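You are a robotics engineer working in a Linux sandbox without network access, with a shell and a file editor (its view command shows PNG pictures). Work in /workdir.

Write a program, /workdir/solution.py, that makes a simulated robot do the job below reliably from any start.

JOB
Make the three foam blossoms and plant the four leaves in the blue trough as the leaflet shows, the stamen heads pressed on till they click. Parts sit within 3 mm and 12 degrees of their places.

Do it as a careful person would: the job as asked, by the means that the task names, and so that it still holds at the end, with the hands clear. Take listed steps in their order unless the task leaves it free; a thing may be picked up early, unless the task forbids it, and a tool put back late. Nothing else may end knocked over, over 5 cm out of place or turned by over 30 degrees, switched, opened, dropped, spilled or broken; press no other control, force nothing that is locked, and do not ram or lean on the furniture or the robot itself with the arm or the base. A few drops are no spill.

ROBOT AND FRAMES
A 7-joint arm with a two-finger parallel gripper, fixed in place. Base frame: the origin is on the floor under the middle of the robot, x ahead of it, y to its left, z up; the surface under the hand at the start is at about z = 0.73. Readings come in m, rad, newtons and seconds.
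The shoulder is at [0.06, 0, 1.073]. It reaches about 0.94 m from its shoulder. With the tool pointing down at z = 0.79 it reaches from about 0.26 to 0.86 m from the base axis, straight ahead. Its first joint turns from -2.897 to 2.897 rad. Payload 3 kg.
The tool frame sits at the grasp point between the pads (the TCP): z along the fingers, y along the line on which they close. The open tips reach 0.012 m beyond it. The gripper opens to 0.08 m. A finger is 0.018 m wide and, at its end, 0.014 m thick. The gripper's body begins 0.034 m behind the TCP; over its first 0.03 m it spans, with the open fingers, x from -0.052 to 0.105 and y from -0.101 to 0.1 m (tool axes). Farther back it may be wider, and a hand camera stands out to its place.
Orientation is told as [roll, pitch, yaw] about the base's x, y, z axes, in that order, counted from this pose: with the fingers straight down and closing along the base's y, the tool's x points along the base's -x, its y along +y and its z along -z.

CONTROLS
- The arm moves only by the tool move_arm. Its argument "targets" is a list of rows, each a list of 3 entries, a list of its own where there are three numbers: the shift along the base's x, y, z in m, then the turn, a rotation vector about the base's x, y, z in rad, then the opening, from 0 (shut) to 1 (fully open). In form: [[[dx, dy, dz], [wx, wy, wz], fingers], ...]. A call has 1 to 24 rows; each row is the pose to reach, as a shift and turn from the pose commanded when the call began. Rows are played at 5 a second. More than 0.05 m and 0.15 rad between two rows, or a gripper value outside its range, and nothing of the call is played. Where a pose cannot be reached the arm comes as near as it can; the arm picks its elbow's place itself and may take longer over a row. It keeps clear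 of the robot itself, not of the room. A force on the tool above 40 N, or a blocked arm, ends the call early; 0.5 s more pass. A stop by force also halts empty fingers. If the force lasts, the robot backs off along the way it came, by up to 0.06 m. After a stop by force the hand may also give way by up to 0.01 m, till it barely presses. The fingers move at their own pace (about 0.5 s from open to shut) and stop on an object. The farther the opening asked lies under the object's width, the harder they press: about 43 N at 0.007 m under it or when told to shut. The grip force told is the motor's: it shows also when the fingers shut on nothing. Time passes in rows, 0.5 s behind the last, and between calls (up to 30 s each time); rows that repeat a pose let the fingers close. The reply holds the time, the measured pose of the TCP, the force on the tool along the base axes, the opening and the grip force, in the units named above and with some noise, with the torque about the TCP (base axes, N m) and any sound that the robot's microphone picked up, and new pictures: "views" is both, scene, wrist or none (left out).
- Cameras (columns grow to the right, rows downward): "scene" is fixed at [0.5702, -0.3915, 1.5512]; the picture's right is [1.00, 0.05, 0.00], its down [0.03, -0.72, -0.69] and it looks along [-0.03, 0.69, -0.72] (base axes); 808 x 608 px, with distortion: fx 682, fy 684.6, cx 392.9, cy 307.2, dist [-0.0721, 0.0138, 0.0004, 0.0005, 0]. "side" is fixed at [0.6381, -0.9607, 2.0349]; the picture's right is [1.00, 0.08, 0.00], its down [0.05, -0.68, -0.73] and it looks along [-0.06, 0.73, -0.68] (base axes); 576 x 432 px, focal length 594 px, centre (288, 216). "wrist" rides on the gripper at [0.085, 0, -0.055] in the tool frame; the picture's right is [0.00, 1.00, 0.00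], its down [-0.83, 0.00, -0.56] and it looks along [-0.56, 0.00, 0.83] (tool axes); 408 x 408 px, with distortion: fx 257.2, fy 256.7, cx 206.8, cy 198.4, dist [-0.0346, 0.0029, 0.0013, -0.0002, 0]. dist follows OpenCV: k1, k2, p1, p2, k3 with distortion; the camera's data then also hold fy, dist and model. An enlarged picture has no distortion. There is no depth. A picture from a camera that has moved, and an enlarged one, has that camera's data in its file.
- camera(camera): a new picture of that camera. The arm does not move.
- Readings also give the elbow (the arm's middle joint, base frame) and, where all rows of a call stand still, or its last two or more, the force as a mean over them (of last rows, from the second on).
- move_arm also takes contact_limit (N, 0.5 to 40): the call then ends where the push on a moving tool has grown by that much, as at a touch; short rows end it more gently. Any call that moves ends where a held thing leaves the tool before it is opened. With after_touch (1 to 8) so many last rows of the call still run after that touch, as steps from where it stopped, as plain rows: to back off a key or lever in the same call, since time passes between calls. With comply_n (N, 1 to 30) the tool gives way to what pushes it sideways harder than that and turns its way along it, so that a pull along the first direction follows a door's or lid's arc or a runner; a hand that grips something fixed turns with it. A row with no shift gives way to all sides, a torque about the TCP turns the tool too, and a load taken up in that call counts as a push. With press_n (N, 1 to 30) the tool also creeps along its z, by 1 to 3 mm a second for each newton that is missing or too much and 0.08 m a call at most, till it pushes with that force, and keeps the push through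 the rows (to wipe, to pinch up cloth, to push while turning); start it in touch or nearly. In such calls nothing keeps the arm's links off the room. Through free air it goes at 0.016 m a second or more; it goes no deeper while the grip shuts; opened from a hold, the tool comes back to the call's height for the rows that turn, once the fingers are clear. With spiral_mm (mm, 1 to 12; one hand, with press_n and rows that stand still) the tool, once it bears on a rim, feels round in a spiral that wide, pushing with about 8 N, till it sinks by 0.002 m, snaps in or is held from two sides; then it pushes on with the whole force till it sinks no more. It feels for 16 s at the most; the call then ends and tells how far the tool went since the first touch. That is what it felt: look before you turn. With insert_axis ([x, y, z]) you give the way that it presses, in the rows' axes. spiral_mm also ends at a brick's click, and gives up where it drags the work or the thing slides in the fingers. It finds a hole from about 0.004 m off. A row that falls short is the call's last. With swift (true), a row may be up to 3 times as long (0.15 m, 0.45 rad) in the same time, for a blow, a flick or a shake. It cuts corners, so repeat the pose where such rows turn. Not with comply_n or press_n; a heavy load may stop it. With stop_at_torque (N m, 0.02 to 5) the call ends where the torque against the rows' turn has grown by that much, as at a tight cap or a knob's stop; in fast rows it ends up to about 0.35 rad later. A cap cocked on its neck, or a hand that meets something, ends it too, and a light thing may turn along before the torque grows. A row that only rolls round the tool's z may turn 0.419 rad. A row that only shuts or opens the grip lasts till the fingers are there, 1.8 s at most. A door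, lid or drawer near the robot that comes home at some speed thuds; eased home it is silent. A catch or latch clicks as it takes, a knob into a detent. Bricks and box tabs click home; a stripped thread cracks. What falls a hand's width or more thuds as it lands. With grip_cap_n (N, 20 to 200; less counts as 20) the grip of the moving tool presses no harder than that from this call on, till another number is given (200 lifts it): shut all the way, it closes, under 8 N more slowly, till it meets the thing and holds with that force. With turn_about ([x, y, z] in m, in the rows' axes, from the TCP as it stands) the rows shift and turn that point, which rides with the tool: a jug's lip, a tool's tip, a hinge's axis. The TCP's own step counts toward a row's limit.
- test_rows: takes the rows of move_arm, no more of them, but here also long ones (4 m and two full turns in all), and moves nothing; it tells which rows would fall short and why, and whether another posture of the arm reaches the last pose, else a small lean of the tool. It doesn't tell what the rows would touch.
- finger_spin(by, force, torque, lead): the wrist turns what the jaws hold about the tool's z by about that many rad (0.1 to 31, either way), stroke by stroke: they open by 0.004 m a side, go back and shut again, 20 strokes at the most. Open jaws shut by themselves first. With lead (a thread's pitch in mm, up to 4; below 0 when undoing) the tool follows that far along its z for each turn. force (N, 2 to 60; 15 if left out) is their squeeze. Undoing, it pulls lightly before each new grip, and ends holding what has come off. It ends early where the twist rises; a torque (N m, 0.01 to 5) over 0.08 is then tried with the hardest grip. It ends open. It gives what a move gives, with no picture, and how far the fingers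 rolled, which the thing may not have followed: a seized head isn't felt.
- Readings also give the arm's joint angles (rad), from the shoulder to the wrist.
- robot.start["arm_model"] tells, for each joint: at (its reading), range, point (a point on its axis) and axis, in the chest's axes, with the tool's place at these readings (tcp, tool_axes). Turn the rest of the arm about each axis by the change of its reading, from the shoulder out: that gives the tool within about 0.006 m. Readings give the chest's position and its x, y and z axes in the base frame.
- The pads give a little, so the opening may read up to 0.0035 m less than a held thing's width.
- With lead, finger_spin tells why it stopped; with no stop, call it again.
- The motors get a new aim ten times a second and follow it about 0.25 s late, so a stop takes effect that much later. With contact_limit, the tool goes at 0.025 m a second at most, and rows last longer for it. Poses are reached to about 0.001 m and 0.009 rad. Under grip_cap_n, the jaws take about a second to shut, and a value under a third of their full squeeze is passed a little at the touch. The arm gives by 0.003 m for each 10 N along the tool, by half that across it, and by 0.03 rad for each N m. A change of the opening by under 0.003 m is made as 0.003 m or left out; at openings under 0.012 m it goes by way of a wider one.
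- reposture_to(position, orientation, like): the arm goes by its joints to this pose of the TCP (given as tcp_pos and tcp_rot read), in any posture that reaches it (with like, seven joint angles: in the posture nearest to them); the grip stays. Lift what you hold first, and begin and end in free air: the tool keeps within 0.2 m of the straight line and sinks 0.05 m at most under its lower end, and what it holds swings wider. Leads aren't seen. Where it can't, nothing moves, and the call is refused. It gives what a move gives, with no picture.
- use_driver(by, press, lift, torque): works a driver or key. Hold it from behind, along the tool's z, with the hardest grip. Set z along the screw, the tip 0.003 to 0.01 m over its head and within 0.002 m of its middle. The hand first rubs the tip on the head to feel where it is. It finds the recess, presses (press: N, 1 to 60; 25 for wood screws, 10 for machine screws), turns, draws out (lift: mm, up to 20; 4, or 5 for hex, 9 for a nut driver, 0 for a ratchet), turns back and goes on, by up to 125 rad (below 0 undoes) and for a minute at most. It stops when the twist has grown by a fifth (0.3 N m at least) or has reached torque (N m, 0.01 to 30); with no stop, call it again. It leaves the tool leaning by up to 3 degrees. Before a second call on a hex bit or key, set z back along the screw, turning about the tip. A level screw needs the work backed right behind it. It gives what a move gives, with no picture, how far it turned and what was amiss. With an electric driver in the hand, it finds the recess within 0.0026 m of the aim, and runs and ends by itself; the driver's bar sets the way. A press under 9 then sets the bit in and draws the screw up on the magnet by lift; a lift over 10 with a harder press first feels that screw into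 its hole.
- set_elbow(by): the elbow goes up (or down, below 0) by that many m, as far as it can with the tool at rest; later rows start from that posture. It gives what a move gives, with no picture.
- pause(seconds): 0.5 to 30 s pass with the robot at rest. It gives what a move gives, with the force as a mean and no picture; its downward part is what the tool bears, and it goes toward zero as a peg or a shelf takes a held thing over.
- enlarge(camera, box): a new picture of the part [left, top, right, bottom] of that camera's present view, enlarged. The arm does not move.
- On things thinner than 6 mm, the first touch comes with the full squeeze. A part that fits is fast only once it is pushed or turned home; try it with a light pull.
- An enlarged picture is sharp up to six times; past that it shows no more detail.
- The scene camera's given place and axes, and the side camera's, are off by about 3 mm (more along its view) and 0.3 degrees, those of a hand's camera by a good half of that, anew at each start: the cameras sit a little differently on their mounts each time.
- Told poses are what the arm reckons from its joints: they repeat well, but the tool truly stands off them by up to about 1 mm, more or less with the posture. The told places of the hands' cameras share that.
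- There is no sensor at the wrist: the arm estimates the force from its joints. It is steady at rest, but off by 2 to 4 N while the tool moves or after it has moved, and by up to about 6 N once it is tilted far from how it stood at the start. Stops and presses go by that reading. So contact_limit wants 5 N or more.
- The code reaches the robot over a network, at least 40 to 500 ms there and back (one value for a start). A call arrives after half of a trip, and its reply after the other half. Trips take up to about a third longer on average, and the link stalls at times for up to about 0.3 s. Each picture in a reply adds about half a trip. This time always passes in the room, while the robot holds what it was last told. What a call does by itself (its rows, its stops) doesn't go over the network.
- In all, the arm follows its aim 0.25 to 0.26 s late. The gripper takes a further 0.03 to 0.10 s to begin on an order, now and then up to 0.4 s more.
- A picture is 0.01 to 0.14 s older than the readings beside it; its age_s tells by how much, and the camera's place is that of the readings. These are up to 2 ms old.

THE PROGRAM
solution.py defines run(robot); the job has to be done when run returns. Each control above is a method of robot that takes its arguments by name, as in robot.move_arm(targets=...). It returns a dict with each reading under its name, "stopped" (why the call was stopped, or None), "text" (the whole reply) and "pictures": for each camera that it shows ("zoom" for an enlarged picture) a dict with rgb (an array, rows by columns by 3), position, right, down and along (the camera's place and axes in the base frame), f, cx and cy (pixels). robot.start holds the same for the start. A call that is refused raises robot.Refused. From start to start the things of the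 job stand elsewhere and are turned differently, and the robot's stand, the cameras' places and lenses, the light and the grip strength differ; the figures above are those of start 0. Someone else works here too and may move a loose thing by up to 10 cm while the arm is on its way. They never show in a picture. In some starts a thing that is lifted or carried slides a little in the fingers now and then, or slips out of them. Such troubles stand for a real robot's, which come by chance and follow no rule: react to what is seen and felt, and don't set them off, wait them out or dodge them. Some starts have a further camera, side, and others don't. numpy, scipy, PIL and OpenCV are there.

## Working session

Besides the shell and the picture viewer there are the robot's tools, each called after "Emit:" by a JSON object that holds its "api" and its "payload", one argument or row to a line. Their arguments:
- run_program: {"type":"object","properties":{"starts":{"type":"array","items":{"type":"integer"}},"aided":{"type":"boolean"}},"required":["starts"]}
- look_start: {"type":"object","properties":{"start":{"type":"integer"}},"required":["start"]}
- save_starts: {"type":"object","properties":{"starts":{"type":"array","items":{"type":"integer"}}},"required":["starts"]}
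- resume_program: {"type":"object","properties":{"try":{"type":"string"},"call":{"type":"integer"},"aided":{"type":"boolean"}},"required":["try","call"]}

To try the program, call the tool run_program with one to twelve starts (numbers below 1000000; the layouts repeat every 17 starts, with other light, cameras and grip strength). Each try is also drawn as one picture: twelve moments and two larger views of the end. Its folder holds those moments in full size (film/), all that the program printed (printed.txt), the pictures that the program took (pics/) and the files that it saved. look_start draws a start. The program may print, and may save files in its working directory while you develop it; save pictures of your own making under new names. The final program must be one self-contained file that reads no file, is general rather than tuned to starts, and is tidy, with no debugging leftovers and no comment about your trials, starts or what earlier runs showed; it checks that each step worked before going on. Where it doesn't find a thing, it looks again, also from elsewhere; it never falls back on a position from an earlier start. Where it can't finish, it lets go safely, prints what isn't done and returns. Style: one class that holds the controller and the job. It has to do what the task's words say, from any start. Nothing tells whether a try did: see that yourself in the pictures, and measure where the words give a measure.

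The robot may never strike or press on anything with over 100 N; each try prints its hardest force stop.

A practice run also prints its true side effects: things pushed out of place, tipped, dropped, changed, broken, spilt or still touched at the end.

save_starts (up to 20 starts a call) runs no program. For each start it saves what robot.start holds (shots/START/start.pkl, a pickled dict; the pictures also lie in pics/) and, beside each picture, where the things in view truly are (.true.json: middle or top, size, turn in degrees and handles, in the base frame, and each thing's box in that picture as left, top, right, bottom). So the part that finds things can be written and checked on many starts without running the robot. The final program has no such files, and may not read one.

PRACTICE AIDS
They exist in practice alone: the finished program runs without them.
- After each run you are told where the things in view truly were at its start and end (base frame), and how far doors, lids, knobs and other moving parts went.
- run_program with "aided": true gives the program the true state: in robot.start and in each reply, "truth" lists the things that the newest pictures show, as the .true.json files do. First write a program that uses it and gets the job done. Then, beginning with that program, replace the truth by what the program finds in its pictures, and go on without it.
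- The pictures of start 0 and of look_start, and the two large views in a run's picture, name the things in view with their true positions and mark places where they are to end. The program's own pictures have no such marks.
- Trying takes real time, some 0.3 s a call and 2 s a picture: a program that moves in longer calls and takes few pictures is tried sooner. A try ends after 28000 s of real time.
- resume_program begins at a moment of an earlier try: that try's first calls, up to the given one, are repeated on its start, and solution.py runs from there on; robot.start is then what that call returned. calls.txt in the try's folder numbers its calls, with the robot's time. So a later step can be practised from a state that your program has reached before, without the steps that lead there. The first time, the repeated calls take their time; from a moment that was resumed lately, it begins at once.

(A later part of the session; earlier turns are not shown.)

```bash
cd /workdir && cat src/g_room.py src/i_search.py
```

```text
# ---------------------------------------------------------------- room and hand as boxes (built in mm)

def boxes(*rows):
    """Boxes from rows of x, y and z ranges."""
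    return np.array(rows, float).reshape(-1, 3, 2) * MM


def box_gap(points, box):
    gap = -np.inf
    for k in range(3):
        gap = np.maximum(gap, np.maximum(box[k, 0] - points[..., k], points[..., k] - box[k, 1]))
    return gap


def box_corners(box):
    return np.array(np.meshgrid(*box)).reshape(3, -1).T


def chain_points(corners, spacing):
    """Points along a line through the corners."""
    corners = np.array(corners, float)
    return np.concatenate([np.linspace(a, b, int(np.linalg.norm(b - a) / spacing) + 2)
                           for a, b in zip(corners, corners[1:])]) * MM


def top_edges(box, spacing):
    return chain_points(box_corners(box)[[1, 3, 7, 5, 1]] / MM, spacing)


def screened(eye, points, solids):
    """Whether a box stands between the eye and each point."""
    sight = points - eye
    ends = (solids + [MM, -MM] - eye[..., None, :, None]) / np.where(sight == 0, 1e-9, sight)[..., None, :, None]
    near, far = ends.min(-1).max(-1), ends.max(-1).min(-1)
    return np.any((near < far) & (far > 0) & (near < 1), -1)


# The work place, in the trough's frame.
BENCH, MAT, TROUGH, RACK, *CLOTH, WALL = ROOM = boxes(
    (-617, 1500, -248, 450, -800, -46), (-420, 380, -190, 130, -60, -40), (-147, 147, -50, 50, -60, 0),
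    (186, 214, -149, 90, -60, -22), (280, 345, 215, 290, -60, -22), (345, 400, 192, 260, -60, -24),
    (295, 490, 255, 420, -60, 20), (-2000, 2000, 440, 600, -800, 1500))
RACK_HOLES = ((200, -135), (200, -65), (200, 5), (200, 75))
PEGS = ((335, 20), (335, -50), (335, -120))
EDGES = np.concatenate([top_edges(MAT, 8), top_edges(RACK, 5)] + [top_edges(box, 15) for box in CLOTH]
                       + [chain_points([(x, y, -40), (x, y, -33)], 4) for x, y in PEGS])
# The leaflet leans back, and may stand more to the left or to the right: its frame is sheared, its middle always there.
SHEAR = np.array([[1, 0, 0, 0], [0, 1, 0.577, 0.151 - 0.577 * BENCH[2, 1]], [0, 0, 1, 0], [0, 0, 0, 1]])
LEAFLET, LEAFLET_MIDDLE = boxes((-210, 210, 0, 200, -46, 211), (-180, 150, 0, 400, -60, 215))
MODELS["leaflet"] = mesh([surface(apply(SHEAR, box_corners(LEAFLET)[:4]).reshape(2, 2, 3) / MM)], 6)
STEM_POINTS = np.concatenate([chain_points([(x + side, y - side, 0), (x - side, y + side, z + PIN_LENGTH)], 4)
                              for x, y, z in STEMS for side in (-2, 2)])
TROUGH_POINTS = np.concatenate([STEM_POINTS, top_edges(TROUGH, 5)])
# In the tool's frame: a finger (y counted from its pad), and the rest of the hand.
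FINGER = boxes((-8.75, 8.75, 0, 14, -5, 12), (-10, 10, 5, 20, -14, -5), (-11, 11, 10, 26, -34, -14))
PALM = boxes((-23, 23, -102, 102, -60, -34), (-29, 29, -102, 102, -110, -60), (-52, 0, -18, 18, -86, -45),
             (60, 108, -15, 15, -86, -47), (0, 90, -10, 10, -105, -62), (-46, 46, -100, 100, -155, -108))
HAND_CORNERS = np.concatenate([box_corners(box) for box in (*PALM, boxes((-9, 9, -54, 54, 0, 12))[0])])
POINTING_DOWN = pose(axes=np.diag([-1.0, 1.0, -1.0]))
PALM_MARGIN, ARM_MARGIN, PAD_TIP, PAD_HALF, FULL_OPENING = 5 * MM, 12 * MM, 12 * MM, 8.75 * MM, 80 * MM


def finger_boxes(opening):
    right = FINGER + np.array([0, opening / 2, 0])[:, None]
    left = right.copy()
    left[:, 1] = -right[:, 1, ::-1]
    return np.concatenate([right, left])


def room_gap(points):
    return np.min([box_gap(points, box) for box in ROOM] + [0.85 * box_gap(apply(inverse(SHEAR), points), LEAFLET_MIDDLE)], 0)


def leaflet_ends(box):
    """Points of the leaflet's face to the left and right of its middle."""
    across = np.r_[np.arange(box[0, 0], LEAFLET_MIDDLE[0, 0], 0.013), np.arange(box[0, 1], LEAFLET_MIDDLE[0, 1], -0.013)]
    return apply(SHEAR, [(x, 0, z) for x in across for z in np.linspace(*box[2], 20)])


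def support_height(points):
    """The height of what lies under each point."""
    return np.max([np.where(box_gap(points * [1, 1, 0] + UP * box[2, 0], box) <= 0, box[2, 1], BENCH[2, 1])
                   for box in (MAT, TROUGH, RACK)], 0)


def carried(tools, points):
    """Points of the tool's frame, for each of the tool's poses."""
    return points @ tools[:, :3, :3].transpose(0, 2, 1) + tools[:, None, :3, 3]


def points_gap(tools, narrow, wide, points):
    """How far the hand keeps from the points, at each pose and any opening from narrow to wide."""
    if not len(points):
        return np.ones(len(tools))
    local = ((points - tools[:, None, :3, 3]) @ tools[:, :3, :3]).astype(np.float32)
    local[..., 1] = np.abs(local[..., 1])
    gaps = [box_gap(local, box).min(1) - PALM_MARGIN for box in PALM]
    narrow, wide = np.reshape(narrow, (-1, 1)) / 2, np.reshape(wide, (-1, 1)) / 2
    local[..., 1] -= np.clip(local[..., 1] - 7 * MM, narrow, wide)
    return np.min(gaps + [box_gap(local, box).min(1) for box in FINGER], 0)


def nearby_gap(tools, opening, points):
    """As points_gap, for many poses and points: those far from the hand are left out."""
    gap, opening = np.ones(len(tools)), np.broadcast_to(opening, len(tools))
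    for first in range(0, len(tools), 30):
        batch = slice(first, first + 30)
        hull = carried(tools[batch], HAND_CORNERS).reshape(-1, 3)
        near = points[box_gap(points, np.column_stack([hull.min(0), hull.max(0)])) < 0.03]
        gap[batch] = points_gap(tools[batch], opening[batch], opening[batch], near)
    return gap


def hand_gap(tools, opening, things):
    """How far the hand keeps from the room and from the points of things, at each pose."""
    opening = np.broadcast_to(opening, len(tools))
    spread = opening[:, None, None] / 2 * tools[:, None, :3, 1]
    corners = np.concatenate([box_corners(box) for box in FINGER])
    fingers = np.hstack([carried(tools, corners) + spread, carried(tools, corners * [1, -1, 1]) - spread])
    palm = carried(tools, np.concatenate([box_corners(box) for box in PALM]))
    gap = np.minimum(room_gap(fingers).min(1), room_gap(palm).min(1) - PALM_MARGIN)
    free = gap > -2 * MM
    gap[free] = np.minimum(gap[free], nearby_gap(tools[free], opening[free], np.concatenate([EDGES, things])))
    return gap


def arm_gap(arm, postures, things):
    """How far the forearm and the wrist keep from the room and from the points of things."""
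    tools, points, axes = forward(arm, postures)
    elbow, wrist = points[:, 3], points[:, 4]
    balls = np.stack([elbow + (wrist - elbow) * share for share in (0, 0.25, 0.5, 0.75, 1)]
                     + [wrist + side * 0.065 * axes[:, 5] for side in (-1, 1)]
                     + [tools[:, :3, 3] - back * tools[:, :3, 2] for back in (0.252, 0.207, 0.162)], 1)
    radii = np.array([90, 75, 70, 70, 62, 55, 55, 55, 60, 52]) * MM
    nearest = cKDTree(things).query(balls)[0]
    return (np.minimum(room_gap(balls), nearest) - radii).min(1) - ARM_MARGIN


# ---------------------------------------------------------------- finding parts, however they lie

COLOURS = dict(calyx="green", leaf="green", large="white", medium="yellow", head="yellow", small="orange")
SOCKETS = cKDTree(np.array(HOLES + RACK_HOLES) * MM)
SYMMETRY = dict(calyx=72, large=72, medium=72, small=72, leaf=360, head=1)


def make_part(kind, T, sure, merit=0.0):
    return Record(kind=kind, pose=T, sure=sure, merit=merit)


def part_points(part, T=None):
    return apply(part.pose if T is None else T, MODELS[part.kind].hull)


def middle_of(part):
    return apply(part.pose, MODELS[part.kind].middle)


def grain_at(view, point):
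    """The width of a pixel at the point."""
    return np.linalg.norm(point - view.eye[:3, 3]) / view.focal[0]


def opened(mask, radius):
    return cv2.morphologyEx(mask.astype(np.uint8), cv2.MORPH_OPEN, disc(radius)) > 0


def grown(mask, radius):
    return cv2.dilate(mask.astype(np.uint8), disc(radius)) > 0


def colour_patches(view, mask, grain):
    """Where the mask clearly has the colour of one or another kind of part."""
    red, blue = tints(view).transpose(2, 0, 1)
    green, pale = (red < -0.12) & (blue < -0.2), blue > -0.58
    patches = dict(green=(green, 1), white=(~green & (blue > -0.7) & (view.rgb[..., 1] > 90), 7),
                   yellow=(~green & ~pale & (red < 0.35), 2.5), orange=(~pale & (red >= 0.33), 3.5))
    return {colour: opened(mask & patch, radius * MM / grain) for colour, (patch, radius) in patches.items()}


def all_orientations(kind):
    count = 110
    height, round_about = 1 - 2 * np.arange(count) / (count - 0.99), 2.39996 * np.arange(count)
    tips = np.column_stack([np.cos(round_about), np.sin(round_about), 0 * height]) * np.arccos(height)[:, None]
    spins = np.linspace(0, SYMMETRY[kind], SYMMETRY[kind] // 20 + 1, endpoint=False)
    return (np.array([turn(tip) for tip in tips])[:, None] @ np.array([spin(a) for a in spins])).reshape(-1, 4, 4)


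def settle(model, poses, shadows, scale):
    """One step that draws each pose into the shadows' room and out to their outlines, and its cost before that."""
    points, every = carried(poses, model.hull), np.arange(len(poses))[:, None]
    spots, pulls, weights = [], [], []
    for view, way_in, outline, grain in ((each.view, each.way_in, each.outline, each.grain) for each in shadows):
        uv = pixels(view, points).astype(np.float32)
        nearest = (np.sum(uv ** 2, 2)[:, None] - 2 * outline @ uv.transpose(0, 2, 1)).argmin(2)
        way_out = outline - uv[every, nearest]
        way_out *= np.maximum(0, 1 - 1.2 * MM / (grain * np.linalg.norm(way_out, axis=2, keepdims=True) + 1e-9))
        for spot, way in ((points, sample(way_in, uv)), (points[every, nearest], way_out)):
            spots.append(spot)
            pulls.append(way @ view.eye[:3, :2].T * grain)
            weights.append(np.full(spot.shape[1], (2 if spot is points else 1) / spot.shape[1] / len(shadows)))
    gaps = np.where(SOCKETS.query(points[..., :2])[0] < 5 * MM, 1, room_gap(points))
    spots = np.hstack(spots + [points[every, gaps.argmin(1)[:, None]]])
    pulls = np.hstack(pulls + [-gaps.min(1)[:, None, None] * UP])
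    weights = np.concatenate(weights + [[0.1]])
    length, middles = np.linalg.norm(pulls, axis=2), carried(poses, model.middle[None])
    rows = np.concatenate([unit(pulls), np.cross(spots - middles, unit(pulls)) / 0.015], 2)
    trust = (rows * (weights / (1 + (length / scale) ** 2) ** 2)[..., None]).transpose(0, 2, 1)
    step = np.linalg.solve(trust @ rows + 0.015 * np.eye(6), trust @ length[..., None])[..., 0]
    moved = poses.copy()
    moved[:, :3, :3] = Rotation.from_rotvec(step[:, 3:] / 0.015).as_matrix() @ poses[:, :3, :3]
    moved[:, :3, 3] = middles[:, 0] + step[:, :3] - moved[:, :3, :3] @ model.middle
    return moved, np.minimum(length, scale) @ weights / scale


def tilt_and_twist(kind, A, B):
    """The angles between two poses of a part, leaving out turns that make no difference."""
    between = inverse(A) @ B
    twist = np.degrees(np.arctan2(between[1, 0] - between[0, 1], between[0, 0] + between[1, 1]))
    return angle(A[:3, 2], B[:3, 2]), abs(wrapped(twist, SYMMETRY[kind]))


def likely_poses(kind, poses, shadows):
    """The few different poses, reached from the given ones, that match the shadows best."""
    for count, scale in zip(np.geomspace(len(poses), 120, 14).astype(int), np.geomspace(0.01, 0.002, 14)):
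        poses, cost = settle(MODELS[kind], poses[:count], shadows, scale)
        poses, cost = poses[cost.argsort()], np.sort(cost)
    chosen = []
    for T in poses[cost < 1.4 * cost[0] + 0.08]:
        if len(chosen) < 8 and all(max(tilt_and_twist(kind, T, S)) > 15 or distance(T, S) > 0.006 for S in chosen):
            chosen.append(T)
    return chosen


def shadow(sight, blob):
    """The sight with a blob, points on its outline, and the way into the room from each pixel."""
    way_in = distance_transform_edt(~sight.room, return_distances=False, return_indices=True) - np.indices(blob.shape)
    way_in[:, [0, -1]], way_in[:, :, [0, -1]] = 0, 0
    outline = np.argwhere(blob & grown(~blob, 1))[:, ::-1].astype(np.float32)
    return Record(**vars(sight), blob=blob, outline=spread_out(outline, 50),
                  way_in=np.dstack(way_in[::-1]).astype(np.float32))


def head_sense(T, view):
    """Above nil if the head's top is the redder end, as its anthers are."""
    red = tints(view)[..., 0]
    foot, top = [sample(red, pixels(view, apply(T, [(x * MM, y * MM, z * MM) for x in (-3, 0, 3) for y in (-3, 0, 3)])))
                 for z in (4, 21)]
    return float(np.clip(np.median(top) - np.median(foot), -0.15, 0.15))


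def judged(kind, fit, shadows):
    """The fit as a part, with how much of the blobs it explains (mm squared) and whether it can be trusted."""
    covered = spilt = sense = 0.0
    for each in shadows:
        area = silhouette(each.view, MODELS[kind], fit.pose) * (each.grain / MM) ** 2 / len(shadows)
        covered, spilt = covered + area[each.blob].sum(), spilt + area[~each.room].sum()
        sense += 1.5 * head_sense(fit.pose, each.view) / len(shadows) if kind == "head" else 0
    sense += 0.05 * fit.pose[2, 2] * (kind in LAYERS)
    return make_part(kind, fit.pose, spilt < 0.25 * covered and fit.fit > 0.62,
                     (covered - 1.5 * spilt) * (0.2 + fit.fit + sense))


def blobs_of(mask, grain):
    """The mask's separate patches, without specks, the largest first."""
    mask = opened(mask, 0.8 * MM / grain)
    _, labels, stats, _ = cv2.connectedComponentsWithStats(grown(mask, 3 * MM / grain).astype(np.uint8))
    blobs = [(labels == k) & mask for k in np.argsort(-stats[1:, 4]) + 1]
    return [blob for blob in blobs if blob.sum() * (grain / MM) ** 2 > 90]


def coloured_blobs(sight, colour):
    """The blobs not yet explained that hold this colour, less what has another."""
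    foreign = np.any([patch for other, patch in sight.patches.items() if other != colour], 0) & ~sight.patches[colour]
    blobs = blobs_of(sight.left & ~grown(foreign, 1.5 * MM / sight.grain), sight.grain)
    return [blob for blob in blobs if np.sum(blob & sight.patches[colour]) * (sight.grain / MM) ** 2 > 35]


def blob_heights(colour, blob, sights):
    """Where a blob of the last sight may lie: on what is under it, or where the others show the same colour."""
    view, uv = sights[-1].view, np.argwhere(blob)[::5, ::-1]
    on_soil = support_height(at_height(view, uv.mean(0), 0.008)) == 0
    heights = np.r_[0.008 + (0 if on_soil else MAT[2, 1]), np.arange(-0.04, 0.09, 0.004)]
    shares = np.zeros(len(heights))
    for sight in sights[:-1]:
        alike = np.pad(grown(sight.left & sight.patches[colour], 2 * MM / sight.grain)[1:-1, 1:-1], 1).astype(np.float32)
        shares += [sample(alike, pixels(sight.view, at_height(view, uv, z))).mean() for z in heights]
    best = shares.argmax()
    return heights[[0, best]] if shares[best] > shares[0] + 0.15 and abs(heights[best] - heights[0]) > 0.01 else heights[:1]


def explain(colour, blob, height, sights, random):
    """The part of that colour which best explains a blob of the last sight, and what the others show there."""
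    view, uv = sights[-1].view, np.argwhere(blob)[:, ::-1]
    spots = at_height(view, uv, height)
    point, kinds = spots.mean(0), [kind for kind in COLOURS if COLOURS[kind] == colour]
    if np.any(grown(blob, 2) & sights[-1].cut) and np.abs(uv - view.centre).max(1).min() > view.size[0] / 6:
        return make_part(kinds[-1], pose(point - MODELS[kinds[-1]].middle), False)
    shadows = [shadow(sights[-1], blob)]
    for sight in sights[:-1]:
        there = np.zeros_like(blob)
        there[tuple(np.clip(pixels(sight.view, spots), 0, sight.view.size - 1).astype(int).T[::-1])] = True
        same = [other for other in coloured_blobs(sight, colour) if np.any(other & grown(there, 4 * MM / sight.grain))]
        if same:
            shadows.append(shadow(sight, np.any(same, 0)))
    parts = []
    for kind in kinds:
        poses = all_orientations(kind)
        poses = np.resize(poses, (max(600, len(poses)), 4, 4))
        aside = (random.choice(spots, len(poses)) - point) * random.random((len(poses), 1)) ** 2
        poses[:, :3, 3] = point + aside - poses[:, :3, :3] @ MODELS[kind].hull.mean(0)
        for T in likely_poses(kind, poses, shadows):
            fit = refine(MODELS[kind], T, [each.view for each in shadows], shift=1.5 * len(shadows), tilt=8, twist=8)
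            parts.append(judged(kind, fit, shadows))
    return max(parts, key=lambda part: part.merit)


def make_sight(view, known):
    """A view sorted into what is left to explain, its colours, and the room within which a part may lie.
    Where a known part is, only another colour tells of something in front of it."""
    view, grain = behind(view, known), grain_at(view, at_height(view, view.centre, MAT[2, 1]))
    mask, blind = foreground(view)
    shown = np.array([""] + [COLOURS.get(part.kind, "green") for part in known])[view.owner]
    strange = [patch & ~grown(shown == colour, 2 * MM / grain) for colour, patch in colour_patches(view, mask, grain).items()]
    blind |= grown(view.owner > 0, 1.5 * MM / grain) & ~np.any(strange, 0)
    mask = opened(mask & ~blind, 0.7 * MM / grain)
    room = blind | mask | ~grown(~grown(mask, 3 * MM / grain), 3 * MM / grain)
    cut = np.pad(hand_mask(view)[1:-1, 1:-1], 1, constant_values=True)
    return Record(view=view, grain=grain, left=mask, room=room, cut=cut, patches=colour_patches(view, mask, grain))


def parts_in(views, known, random):
    """The parts, other than the known ones, that the last view shows."""
    sights, parts = [make_sight(view, known) for view in views], []
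    last = sights[-1]
    for _ in range(20):
        blobs = [(colour, blob) for colour in last.patches for blob in coloured_blobs(last, colour)]
        if not blobs:
            break
        colour, blob = max(blobs, key=lambda entry: entry[1].sum())
        part = max((explain(colour, blob, height, sights, random) for height in blob_heights(colour, blob, sights)),
                   key=lambda part: (part.sure, part.merit))
        parts.append(part)
        for sight in sights if part.sure else []:
            sight.left &= ~grown(silhouette(sight.view, MODELS[part.kind], part.pose), 2.5 * MM / sight.grain)
        if np.sum(last.left & blob) > 0.85 * blob.sum():
            last.left &= ~blob
    return parts


def merged(old, new):
    """Both lists of parts, without the doubtful ones that another part accounts for."""
    parts = []
    for part in sorted(new + old, key=lambda part: (not part.sure, -part.merit)):
        alike = [other for other in parts if COLOURS[other.kind] == COLOURS[part.kind]]
        if all(np.linalg.norm((part_points(other) - middle_of(part))[:, :2], axis=1).min() > 0.012 if not part.sure else
               np.linalg.norm(middle_of(other) - middle_of(part)) > 0.009 for other in alike):
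            parts.append(part)
    return parts
```

```bash
cd /workdir && cat sub.py st.py chk12.py ev.sh seg.sh; cat dev.py | head -40; cat src/f_arm.py
```

```text
def sub(path, old, new):
    s=open(path).read(); assert s.count(old)==1,(path,old[:50],s.count(old)); open(path,'w').write(s.replace(old,new))
def subdef(path, name, new):
    import re
    s=open(path).read(); m=re.search(r'^( *)def %s\(.*?(?=^\n+\1(?:def |# ---)|^\n\n\S|\Z)'%name,s,re.S|re.M); assert m,name
    open(path,'w').write(s[:m.start()]+new.lstrip('\n')+s[m.end():])
from dev import *
def desc(T): return 'xyz%s yaw%.0f tilt%.0f'%(np.round(T[:3,3]/MM),heading(T[:3,0]),angle(T[:3,2],UP))
class Fake:
    def __init__(s,run): s.start=pickle.load(open('runs/%s/start.pkl'%run,'rb'))
def state(run,n):
    f=Florist(Fake(run)); r=f.reply; vars(f).update(pickle.load(open('runs/%s/s%04d.pkl'%(run,n),'rb'))); f.reply=r; return f
def say(r,p):
    if not r: return print('  none')
    G=r.grasp.tools; print('  ->',r.target.role,desc(r.target.pose),'c%.1f th%.0f ln%.0f w%.0f'%(r.cost,angle(G[:3,2],-UP),angle((p.pose@G)[:3,2],-UP),r.grasp.width/MM),np.round(G[:3,3]/MM,1))
from dev import *
import re
def tip(run,d):
    v,Ts=pickle.load(open('%s/%s.pkl'%(run,d),'rb')); T=inverse(v['tool'])@Ts[0]; U=T[:3,:3]@np.linalg.inv(Ts[0][:3,:3])
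    a=unit(T[:3,2]*[1,0,1]); return (T[:3,3]-16*MM*a)/MM,np.degrees(np.arctan2(a[2],a[0]))
for run in sorted(glob.glob('runs/033_*')) if len(sys.argv)<2 else sys.argv[1:]:
    cur=None;rows=[]
    for l in open(run+'/log.txt'):
        if l.startswith('=='): cur=l[3:7]; H=[]; row=None; touch=False
        if cur!='leaf': continue
        m=re.search(r'held moved.* fit([\d.]+) .* (d\d+)',l)
        if m: H.append((m[2],float(m[1])))
        if l.startswith('  hover stand'): hv=len(H)-1; pos=np.array(re.search(r'xyz\[(.*?)\]',l)[1].split(),float); st=True; touch=False
        elif l.startswith('  hover'): st=False
        if 'changed by as much' in l: touch=True
        if l.startswith('  lower') and st:
            t0,a0=tip(run,H[0][0]); t1,a1=tip(run,H[hv][0])
            if row is None: row=['%.1f(%.2f)'%(t0[2],H[0][1])]; rows.append(row)
            row.append('%+.1f%s'%(t1[2]-t0[2],'H' if 'True' in l else 'T' if touch else 'v'))
    print(run[-2:],' | '.join(' '.join(r) for r in rows)[:420])
# events per slot: ev.sh RUN
python3 - "$@" <<'P'
import sys,re
for run in sys.argv[1:]:
    out=[];cur=None;rev=False
    for l in open('runs/%s/log.txt'%run):
        if l.startswith('=='):
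            n=re.sub(r' cpu.*','',l[3:].strip()); n=n.replace(' petal layer','').replace(' of blossom ','').replace('stamen ','').replace(' ',''); rev=False
            if n!=cur: out.append(' '+n[:2]+n[-1]+'#'+re.search(r'#(\d+)',l)[1]+':'); cur=n
            else: out.append(',')
        elif l.startswith(' review'): rev=True
        elif l.startswith(' plan'): out.append({'home':'H','stand':'S','rest':'R'}[re.search(r'-> (\w+)',l)[1]])
        elif 'hover' in l and '!!' not in l: out.append(l.split()[1][0])
        elif 'lower False' in l: out.append('m')
        elif l.startswith('  press'): out.append('P')
        elif 'snap' in l: out.append('!')
        elif 'SITS' in l:
            d,t,w=map(float,re.search(r'd([\d.]+) a([\d.]+)/([\d.]+)',l).groups())
            out.append(('.' if rev else '=')+('%.1f/%.0f/%.0f'%(d,t,w) if d>2 or t>7.5 or w>4 else ''))
        elif 'sits badly' in l: out.append('(%sbad '%('rev ' if rev else '')+re.search(r' d([\d.]+ a[\d.]+/\d+)',l)[1]+')')
        elif '!!' in l: out.append('['+re.sub(r'the (leaf|calyx|stamen head|\w+ petal layer)','',' '.join(l.split('|')[0].split()[2:])).strip()[:16]+']')
        elif 'TROUGH' in l: out.append('T')
        elif 'thud' in l: out.append('*')
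        elif 'REFUSED' in l: out.append('?')
        elif l.startswith('survey'): out.append('V')
        elif l.startswith('GAVE') or l.startswith('END'): out.append(' '+l.strip()[:14])
    s=''.join(out); s=re.sub(r' \w+#\d+:Hh=(P!|!P)?(?=[ .])',lambda m:' +',s)
    print(run,s)
P
# seg.sh RUN fromcall nlines
awk -v n=$2 '{ if (!on && $1=="==" && match($0,/#[0-9]+/) && substr($0,RSTART+1,RLENGTH-1)+0>=n) on=1; if (on) print }' runs/$1/log.txt | grep -v '^ look\|^  hover\|^  recovered' | sed -e 's/ cpu[0-9]* real[0-9]*//; s/  */ /g; s/\[ /[/g; s/stopped in row//; s/; the commanded.*//; s/the force on the tool changed by as much as was asked/touch/; s/ t[0-9]* tcp\[[^]]*\]//; s/ sq-*0.00//' | head -${3:-40} | cut -c1-170
import glob,pickle,sys,time,json
import os
open('/tmp/all.py','w').write(_src:=''.join(open(_f).read() for _f in sorted(glob.glob('/workdir/src/[a-y]_*.py')))); exec(compile(_src,'/tmp/all.py','exec'))
np.set_printoptions(precision=4,suppress=True,linewidth=170)
from mont import mont
def vfile(path):
    path=path.replace('.png',''); d=json.load(open(path+'.json')); d['rgb']=cv2.imread(path+'.png')[...,::-1]; return make_view(d)
def draw(view,items,scale=1,col=None):
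    im=cv2.resize(view.rgb[...,::-1].copy(),None,fx=scale,fy=scale,interpolation=cv2.INTER_CUBIC)
    for k,(m,T) in enumerate(items):
        i,uv,n=contour(view,m,T)
        for u in uv:
            cv2.circle(im,tuple(np.round(((u+.5)*scale-.5)*8).astype(int).tolist()),5,col or [(0,0,255),(255,0,255),(255,128,0)][k%3],-1,cv2.LINE_AA,3)
    return im
def shapefit(build,p0,groups,mount=None,fitmount=False,reaches=(12,8,5,4,3,3),fixed=(),posedof=None,viewshift=0,verbose=True,minstr=2.0,prior=1.0):
    """groups: list of dict(T,views[,run]); build(p)->(pieces,spacing). mount: dict run->6vec"""
    names=[k for k in p0 if k not in fixed]; p=dict(p0); mount={k:np.array(v,float) for k,v in (mount or {0:np.zeros(6)}).items()}; mk=list(mount)
    posedof=posedof or [0,1,2,3,4,5]; nd=len(posedof)
    keys=sorted({getattr(v,'key',0) for g in groups for v in g['views']}); vs={k:np.zeros(3) for k in keys}
    def eye(v,m,s): return shifted(v.told@nudged(np.eye(4),m[getattr(v,'run',mk[0])]*1e-3),s[getattr(v,'key',0)]*1e-3)
    for reach in reaches:
        pcs,sp=build(p); M=mesh(pcs,sp); obs=[]
        for gi,g in enumerate(groups):
            for v in g['views']:
                v.eye=eye(v,mount,vs); i,uv,n=contour(v,M,g['T'])
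                if len(i)<3: continue
                d,s=nearest_edges(v,uv,n,max(2,reach*min(1,v.focal[0]/900))); ok=s>minstr
                obs.append((gi,v,i[ok],n[ok],np.sum(n*uv,1)[ok]+d[ok],np.minimum(1,np.sqrt(s[ok]/10))))
        V0=M.vertices; J=[]
        for k in names:
            q=dict(p); q[k]+=0.01; J.append((np.concatenate([v for v,_ in build(q)[0]])*MM-V0)/0.01)
        J=np.array(J).reshape(len(names),*V0.shape)
        def unpack(x):
            a=len(names); dp=x[:a]; Ts=[]
            for g in groups:
                s=np.zeros(6); s[posedof]=x[a:a+nd]; a+=nd; Ts.append(nudged(g['T'],s*[1e-3,1e-3,1e-3,1e-2,1e-2,1e-2]))
            m=dict(mount); s=dict(vs)
            if fitmount:
                for k in mk: m[k]=mount[k]+x[a:a+6]; a+=6
            if viewshift:


# ---------------------------------------------------------------- the arm's joints

def make_arm(start, world):
    """The arm in the given frame; its limits leave out a straight elbow, a straight wrist and a hand folded back."""
    model = start["arm_model"]
    chest = inverse(world) @ pose(start["chest position"], np.transpose(start["chest axes"]))
    limits = np.transpose(model["range"]) + [[0.06], [-0.06]]
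    limits[0, 1], limits[0, 3], limits[:, 5] = -0.9, 0.66, (0.1, 2.5)
    return Record(at=np.array(model["at"]), limits=limits, points=apply(chest, model["point"]),
                  axes=unit(model["axis"] @ chest[:3, :3].T), ahead=heading(chest[:3, 0]),
                  tool=chest @ pose(model["tcp"], np.transpose(model["tool_axes"])))


def forward(arm, postures):
    """For each posture: the tool's pose, and a point and the axis of each joint."""
    chain = np.tile(np.eye(4), (len(postures), 1, 1))
    points, axes = np.zeros((2, len(postures), 7, 3))
    for k, angles in enumerate((postures - arm.at).T[:, :, None, None]):
        points[:, k] = chain[:, :3, :3] @ arm.points[k] + chain[:, :3, 3]
        axes[:, k] = chain[:, :3, :3] @ arm.axes[k]
        generator = np.zeros((4, 4))
        generator[:3] = np.column_stack([np.cross(np.eye(3), arm.axes[k]), np.cross(arm.points[k], arm.axes[k])])
        chain = chain @ (np.eye(4) + np.sin(angles) * generator + (1 - np.cos(angles)) * (generator @ generator))
    return chain @ arm.tool, points, axes


def solve(arm, goals, postures, rounds=30, ease=0.15):
    """Postures near the given ones that reach the goals, eased off the joints' ends, and whether they do."""
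    low, high = arm.limits
    for k in range(rounds + 1):
        tools, points, axes = forward(arm, postures)
        turns = Rotation.from_matrix(goals[..., :3, :3] @ tools[:, :3, :3].transpose(0, 2, 1)).as_rotvec()
        miss = np.hstack([goals[..., :3, 3] - tools[:, :3, 3], 0.3 * turns])
        if k == rounds:
            return postures, np.linalg.norm(miss, axis=1) < 1.5 * MM
        jacobian = np.concatenate([np.cross(axes, tools[:, None, :3, 3] - points), 0.3 * axes], 2).transpose(0, 2, 1)
        free = np.where((postures <= low) | (postures >= high), 0.1, 1.0)[:, None]
        weighted = (jacobian * free).transpose(0, 2, 1)
        pseudo = weighted @ np.linalg.inv(jacobian @ weighted + 1e-4 * np.eye(6))
        drift = ease * (k < rounds - 4) * (np.clip(postures, low + 0.6, high - 0.6) - postures)
        step = drift + (pseudo @ (miss - (jacobian @ drift[..., None])[..., 0])[..., None])[..., 0]
        postures = np.clip(postures + step / np.maximum(1, np.abs(step).max(1, keepdims=True) / 0.35), low, high)


def within_reach(arm, tools):
    """A quick test that sorts out poses for which the wrist would be too far from the shoulder."""
    span = tools[:, :3, 3] - 0.207 * tools[:, :3, 2] - arm.points[1]
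    along = np.sum(span * tools[:, :3, 2], 1)
    return np.hypot(along, np.linalg.norm(np.cross(span, tools[:, :3, 2]), axis=1) - 0.088) < 0.714


def postures_for(arm, tools, present):
    """For each pose several postures, found from the present one and from some usual ones, and which reach it."""
    usual = np.array([[0, 0.5, 0, 1.7, wrist, 1.0, roll] for wrist in (-1.8, 0, 1.8) for roll in (-2.3, 0.7)])
    seeds = np.tile(np.vstack([present, usual]), (len(tools), 1, 1))
    away = tools[:, :3, 3] - arm.points[0]
    seeds[:, 1:, 0] = np.radians(wrapped(np.degrees(np.arctan2(away[:, 1], away[:, 0])) - arm.ahead))[:, None]
    postures, reached = solve(arm, np.repeat(tools, seeds.shape[1], 0), seeds.reshape(-1, 7))
    return postures.reshape(seeds.shape), reached.reshape(seeds.shape[:2])


def strain(arm, postures):
    """Nil in an easy posture, and up to about one with a joint at its end."""
    slack = np.minimum(postures - arm.limits[0], arm.limits[1] - postures)
    slack[..., 3] += 0.15
    return np.sum(np.maximum(0, 1 - slack / 0.35) ** 2, -1)
```

```bash
cd /workdir && grep -h -n -B3 "no free way" runs/033_start2[157]/log.txt runs/033_start30/log.txt | cut -c1-230 | head -60; grep -h -A2 REFUSED runs/033_*/log.txt | cut -c1-330 | head -30
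```

```text
87-== leaf 1 cpu91 real794 #425 t597 tcp[-44.8 -21.8  47.1] ln1 w20.5 g0.0 F[-1.2  1.2 -1.3]
88- look2 2.9s [ 313. -208.  -26.] leaf[ 313 -209] ['d059', 'd060']
89- plan 0.8s xyz[ 319.2 -185.3  -34.1] yaw-93.3 tilt90.8 -> stand xyz[-124.3  -30.1    8.5] yaw99.9 tilt5.0 c8.5 G [1.5 8.4 3.5] th80 ln12 w12
90:  !! travel no free way | #437 t616 tcp[ 282.9 -244.5   35.9] ln41 w20.5 g0.1 F[-1.1  0.4  0.7] 
--
92-== leaf 1 cpu95 real815 #438 t618 tcp[ 282.5 -245.    65.9] ln41 w20.5 g0.1 F[-2.1 -0.1  1.1]
93- look2 3.0s [ 313. -209.  -32.] leaf[ 313 -210] ['d061', 'd062']
94- plan 1.1s xyz[ 319.3 -185.6  -34.3] yaw-93.3 tilt90.1 -> stand xyz[-124.3  -30.1    8.5] yaw99.9 tilt5.0 c8.1 G [1.5 8.4 3.5] th80 ln12 w12
95:  !! travel no free way | #445 t630 tcp[ 313.9 -243.8   37.2] ln28 w20.5 g0.2 F[-2.9 -0.4  0.7] 
--
97-== leaf 1 cpu100 real831 #446 t631 tcp[ 313.4 -243.5   67.4] ln28 w20.5 g0.1 F[-1.2  0.2  0. ]
98- look2 2.9s [ 313. -210.  -32.] leaf[ 313 -209] ['d063', 'd064']
99- plan 0.8s xyz[ 319.3 -185.4  -34.1] yaw-93.3 tilt90.3 -> stand xyz[-124.3  -30.1    8.5] yaw99.9 tilt5.0 c8.8 G [1.5 8.4 3.5] th80 ln12 w12
100:  !! travel no free way | #453 t642 tcp[ 282.8 -226.3   36.8] ln29 w20.5 g0.1 F[-2.2 -0.5  0.8] 
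--
102-== leaf 1 cpu104 real846 #454 t643 tcp[ 282.8 -226.    67. ] ln29 w20.5 g0.1 F[-2.1  0.2  0.6]
103- look2 3.0s [ 313. -209.  -32.] leaf[ 313 -210] ['d065', 'd066']
104- plan 0.8s xyz[ 319.1 -185.6  -34.2] yaw-93.4 tilt90.3 -> stand xyz[-124.3  -30.1    8.5] yaw99.9 tilt5.0 c8.6 G [1.5 8.4 3.5] th80 ln12 w12
105:  !! travel no free way | #461 t654 tcp[ 313.8 -243.7   37.9] ln28 w20.5 g0.0 F[-1.8 -0.   0.7] 
--
364- look2 2.4s [286. -28. -32.] head[291  28] head[286 -29] ['d184', 'd185']
365- plan 0.5s xyz[280.5 -39.5 -35. ] yaw-28.4 tilt79.5 -> home xyz[-95.   22.   64.1] yaw-80.0 tilt0.0 c2.4 G [-0.  -6.8 19.6] th60 ln20 w17
366-  held moved2.1 [12.9 -0.5 14.9] xyz[281.5 -39.1  10.9] yaw-26.7 tilt82.9 fit0.88 n1 sq-0.00 d186 #1280 t1547 tcp[289.4 -23.7  20.6] ln20 w16.4 g18.4 F[ 2.2  0.4 -1.2]
367:  !! travel no free way | #1280 t1547 tcp[289.4 -23.7  20.6] ln20 w16.4 g18.4 F[ 2.2  0.4 -1.2] 
--
371- look2 2.4s [292.  22. -25.] head[291  25] ['d188', 'd189']
372- plan 0.5s xyz[303.7  25.5 -33.9] yaw-58.8 tilt84.8 -> home xyz[-95.   22.   64.1] yaw180.0 tilt0.0 c3.3 G [ 9.8  1.7 16.6] th60 ln25 w17
373-  held moved1.5 [ 9.8 -1.  17.7] xyz[304.   26.5  11. ] yaw-53.4 tilt83.6 fit0.86 n1 sq-0.00 d190 #1316 t1595 tcp[287.7  25.2  22.9] ln25 w16.6 g18.2 F[ 0.8  0.8 -0.3]
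374:  !! travel no free way | #1316 t1595 tcp[287.7  25.2  22.9] ln25 w16.6 g18.2 F[ 0.8  0.8 -0.3] 
--
378- look2 2.2s [288. -82. -27.] head[267 -18] head[289 -82] ['d192', 'd193']
379- plan 0.5s xyz[283.3 -93.1 -33.4] yaw-24.0 tilt86.0 -> home xyz[-95.   22.   64.1] yaw-20.0 tilt0.0 c3.4 G [-8.6 -5.  16.6] th60 ln26 w17
380-  held moved4.0 [10.6 -2.  17.8] xyz[284.2 -95.1  11. ] yaw-13.4 tilt81.6 fit0.85 n1 sq0.00 d194 #1346 t1636 tcp[290.6 -79.   22.3] ln26 w16.5 g18.3 F[ 1.3 -1.3 -0.2]
381:  !! travel no free way | #1346 t1636 tcp[290.6 -79.   22.3] ln26 w16.5 g18.3 F[ 1.3 -1.3 -0.2] 
--
361- plan 1.3s xyz[-296.5 -114.2  -33.9] yaw-176.5 tilt90.4 -> rest xyz[-218.5  -92.   -31.8] yaw180.0 tilt90.0 c17.0 G [21.4 13.2 20.9] th82 ln8 w2
362-  held moved7.9 [24.   9.  19.1] xyz[-293.1 -112.9   13.9] yaw-175.9 tilt84.8 fit0.54 n50 sq0.00 d202 #1375 t1942 tcp[-312.3  -94.1   31.2] ln8 w1.6 g21.0 F[ 0.4  2.  -0. ]
363-  held moved16.6 [14.6  7.8 28.4] xyz[-228.6  -90.2  -29.8] yaw175.2 tilt80.7 fit0.62 n50 sq0.00 d203 #1378 t1946 tcp[-232.2  -71.3   -3. ] ln20 w1.6 g20.8 F[-0.3  0.1  0.5]
364:  !! travel no free way | #1378 t1946 tcp[-232.2  -71.3   -3. ] ln20 w1.6 g20.8 F[-0.3  0.1  0.5] 
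--
334- look2 2.3s [241. -14. -28.] head[281   1] head[238 -18] ['d169', 'd170']
335- plan 0.5s xyz[249.3 -12.4 -33.7] yaw-52.9 tilt83.9 -> home xyz[-97.3  21.8  64.1] yaw179.7 tilt0.0 c4.9 G [10.2  3.7 18.3] th70 ln16 w17
336-  held moved1.1 [14.2 -0.3 16.1] xyz[249.4 -12.5  11.7] yaw-49.4 tilt83.0 fit0.78 n1 sq-0.00 d171 #1156 t1547 tcp[234.2 -22.2  23.9] ln16 w16.0 g17.9 F[0.1 0.4 0.2]
337:  !! travel no free way | #1156 t1547 tcp[234.2 -22.2  23.9] ln16 w16.0 g17.9 F[0.1 0.4 0.2] 
    REFUSED 370 reposture_to it found no way there; nothing moved from [ 1.299  0.326 -0.093  2.115  0.091  0.735  0.269] to [ 1.7076  0.7202 -0.5635  1.8725 -0.8209  1.3889 -0.712 ] [0.4167 0.4299 0.9041]
  held moved0.4 [-1.2 -0.   9.1] xyz[-122.4  -30.4   24.5] yaw100.1 tilt5.5 fit0.97 n2 sq0.38 d051 #377 t510 tcp[-131.2  -30.5   28. ] ln75 w6.2 g20.6 F[-1.8  2.9 -3.5]
  slack [ 0.1 -0.1  0.5] fit0.96
--
    REFUSED 481 reposture_to it found no way there; nothing moved from [ 1.81   0.915 -1.611  2.506  1.14   0.611 -1.042] to [ 2.5574  0.7627 -1.4827  2.1455  0.3616  1.0875 -1.5013] [0.3045 0.4581 0.9849]
  held moved0.5 [ 3.4 -0.  17.6] xyz[-125.   -30.1   24.9] yaw19.3 tilt0.8 fit0.97 n2 sq0.42 d064 #488 t678 tcp[-135.8  -29.8   39.3] ln26 w6.0 g28.1 F[-1.2  0.9  0.9]
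  slack [-0.1  0.2  0.1] fit0.99
--
    REFUSED 1504 reposture_to it found no way there; nothing moved from [ 1.836  0.792 -1.337  2.22   0.572  0.846  1.014] to [ 2.5952  1.2047 -1.9143  2.2823  0.6444  0.8236  0.6495] [0.4199 0.392  1.1703]
  !! travel a pose is out of reach | #1508 t1898 tcp[ 23.3 -15.9 369.2] ln46 w16.3 g19.6 F[-2.8  0.1  1.1] 
 look1 1.1s [270.   0. -40.] head[262   3] head[361 -83] ['d206']
--
    REFUSED 1542 reposture_to it found no way there; nothing moved from [ 1.778  0.656 -1.227  2.272  0.831  0.749  1.075] to [ 2.553   1.1585 -1.6945  2.3304  0.6772  0.7054  0.7236] [0.4239 0.4045 1.0656]
    REFUSED 1547 reposture_to it found no way there; nothing moved from [ 2.684  0.55  -1.773  2.36  -0.325  0.595  1.424] to [ 2.3433  1.2614 -1.2834  2.2679  0.9178  0.4685  0.7812] [0.4409 0.4234 0.8956]
  held moved0.7 [ 9.7 -0.1 21.9] xyz[-0.3 21.8 98. ] yaw102.8 tilt0.5 fit0.86 n1 sq0.00 d210 #1553 t1958 tcp[ -8.2  18.  120.1] ln45 w16.2 g18.6 F[-2.5  0.7  2.6]
  slack [ 0.3 -0.5  0.6] fit0.98
--
    REFUSED 1561 reposture_to it found no way there; nothing moved from [ 2.272  0.738 -1.311  2.344 -0.168  0.394  1.525] to [ 2.39    1.2041 -1.3742  2.2981  0.8077  0.5203  0.8263] [0.4378 0.4188 0.9356]
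    REFUSED 1566 reposture_to it found no way there; nothing moved from [ 2.267  0.738 -1.309  2.349 -0.175  0.374  1.511] to [ 2.3377  1.2585 -1.2866  2.2606  0.8844  0.4849  0.8265] [0.4418 0.4233 0.8956]
  held moved1.0 [10.3 -0.  21.3] xyz[ 0.1 22.4 97.3] yaw104.7 tilt0.1 fit0.81 n1 sq0.00 d213 #1572 t1973 tcp[ -6.7  18.5 119.8] ln45 w16.2 g18.4 F[-3.  -0.6  2.1]
  slack [ 0.2 -0.4  0.3] fit0.97
--
    REFUSED 1583 reposture_to it found no way there; nothing moved from [ 2.279  0.78  -1.311  2.32  -0.075  0.45   1.504] to [ 2.3918  1.2066 -1.3734  2.3014  0.8285  0.5138  0.8083] [0.4378 0.4186 0.9355]
    REFUSED 1588 reposture_to it found no way there; nothing moved from [ 2.281  0.763 -1.316  2.36  -0.105  0.353  1.457] to [ 2.3389  1.259  -1.285   2.2638  0.9034  0.4771  0.8093] [0.4418 0.4231 0.8955]
  held moved0.8 [10.3 -0.1 21.3] xyz[ 0.  21.8 97.7] yaw103.7 tilt0.1 fit0.82 n1 sq0.00 d216 #1594 t1991 tcp[ -6.7  17.9 120. ] ln45 w16.1 g17.9 F[-2.5  0.3  3. ]
  slack [ 0.2 -0.3  0.3] fit0.98
--
    REFUSED 1619 reposture_to it found no way there; nothing moved from [ 2.309  0.824 -1.326  2.374  0.051  0.318  1.319] to [ 2.3954  1.2128 -1.3719  2.3054  0.8418  0.5041  0.7915] [0.4376 0.4187 0.9357]
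    REFUSED 1624 reposture_to it found no way there; nothing moved from [ 2.306  0.833 -1.325  2.361  0.061  0.344  1.333] to [ 2.3425  1.2645 -1.2833  2.2674  0.916   0.4673  0.7931] [0.4416 0.4231 0.8957]
  held moved0.4 [10.5 -0.1 21.4] xyz[ 0.2 21.8 97.3] yaw98.3 tilt0.2 fit0.85 n1 sq0.00 d222 #1630 t2022 tcp[ -6.7  17.7 119.6] ln46 w16.1 g17.8 F[-2.5 -0.4  2.8]
```

```bash
cd /workdir && export OMP_NUM_THREADS=1 OPENBLAS_NUM_THREADS=1 && ls runs/033_start25/s*.pkl | tail -12 | tr '\n' ' '; head -3 runs/033_start25/calls.txt | cut -c1-400; grep -n "^1279\|^1280\|^1278" runs/033_start25/calls.txt | cut -c1-300; sed -n 360,363p runs/033_start25/log.txt | cut -c1-200; sed -n 330,333p runs/033_start30/log.txt | cut -c1-200
```

```text
runs/033_start25/s1158.pkl runs/033_start25/s1187.pkl runs/033_start25/s1194.pkl runs/033_start25/s1253.pkl runs/033_start25/s1292.pkl runs/033_start25/s1325.pkl runs/033_start25/s1355.pkl runs/033_start25/s1447.pkl runs/033_start25/s1529.pkl runs/033_start25/s1575.pkl runs/033_start25/s1618.pkl runs/033_start25/start.pkl 1 0.2 s camera
2 4.6 s reposture_to
3 6.1 s move_arm
1278:1278 1547.1 s enlarge
1279:1279 1549.0 s move_arm
1280:1280 1550.9 s reposture_to
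 review small petal layer of blossom 3 #1247
  slack [ 0.1 -0.5 -0. ] fit1.00
  SITS d0.2 a0.4/3.0 xyz[95.1 21.9 55.4] yaw3.0 tilt0.4 fit1.00 n7 sq-0.00 d183
== stamen head of blossom 1 cpu204 real1810 #1253 t1512 tcp[119.4  44.8 114.9] ln28 w50.0 g0.1 F[ 2.3 -2.5  0.4]
 review small petal layer of blossom 3 #1125
  slack [ 0.5 -0.1 -0.3] fit0.99
  SITS d0.6 a0.6/0.3 xyz[93.  20.3 55.2] yaw-0.0 tilt0.6 fit0.99 n7 sq-0.00 d168
== stamen head of blossom 1 cpu210 real1887 #1131 t1513 tcp[ 72.6   8.7 119.3] ln17 w50.7 g0.1 F[ 0.3  0.3 -1.9]
```

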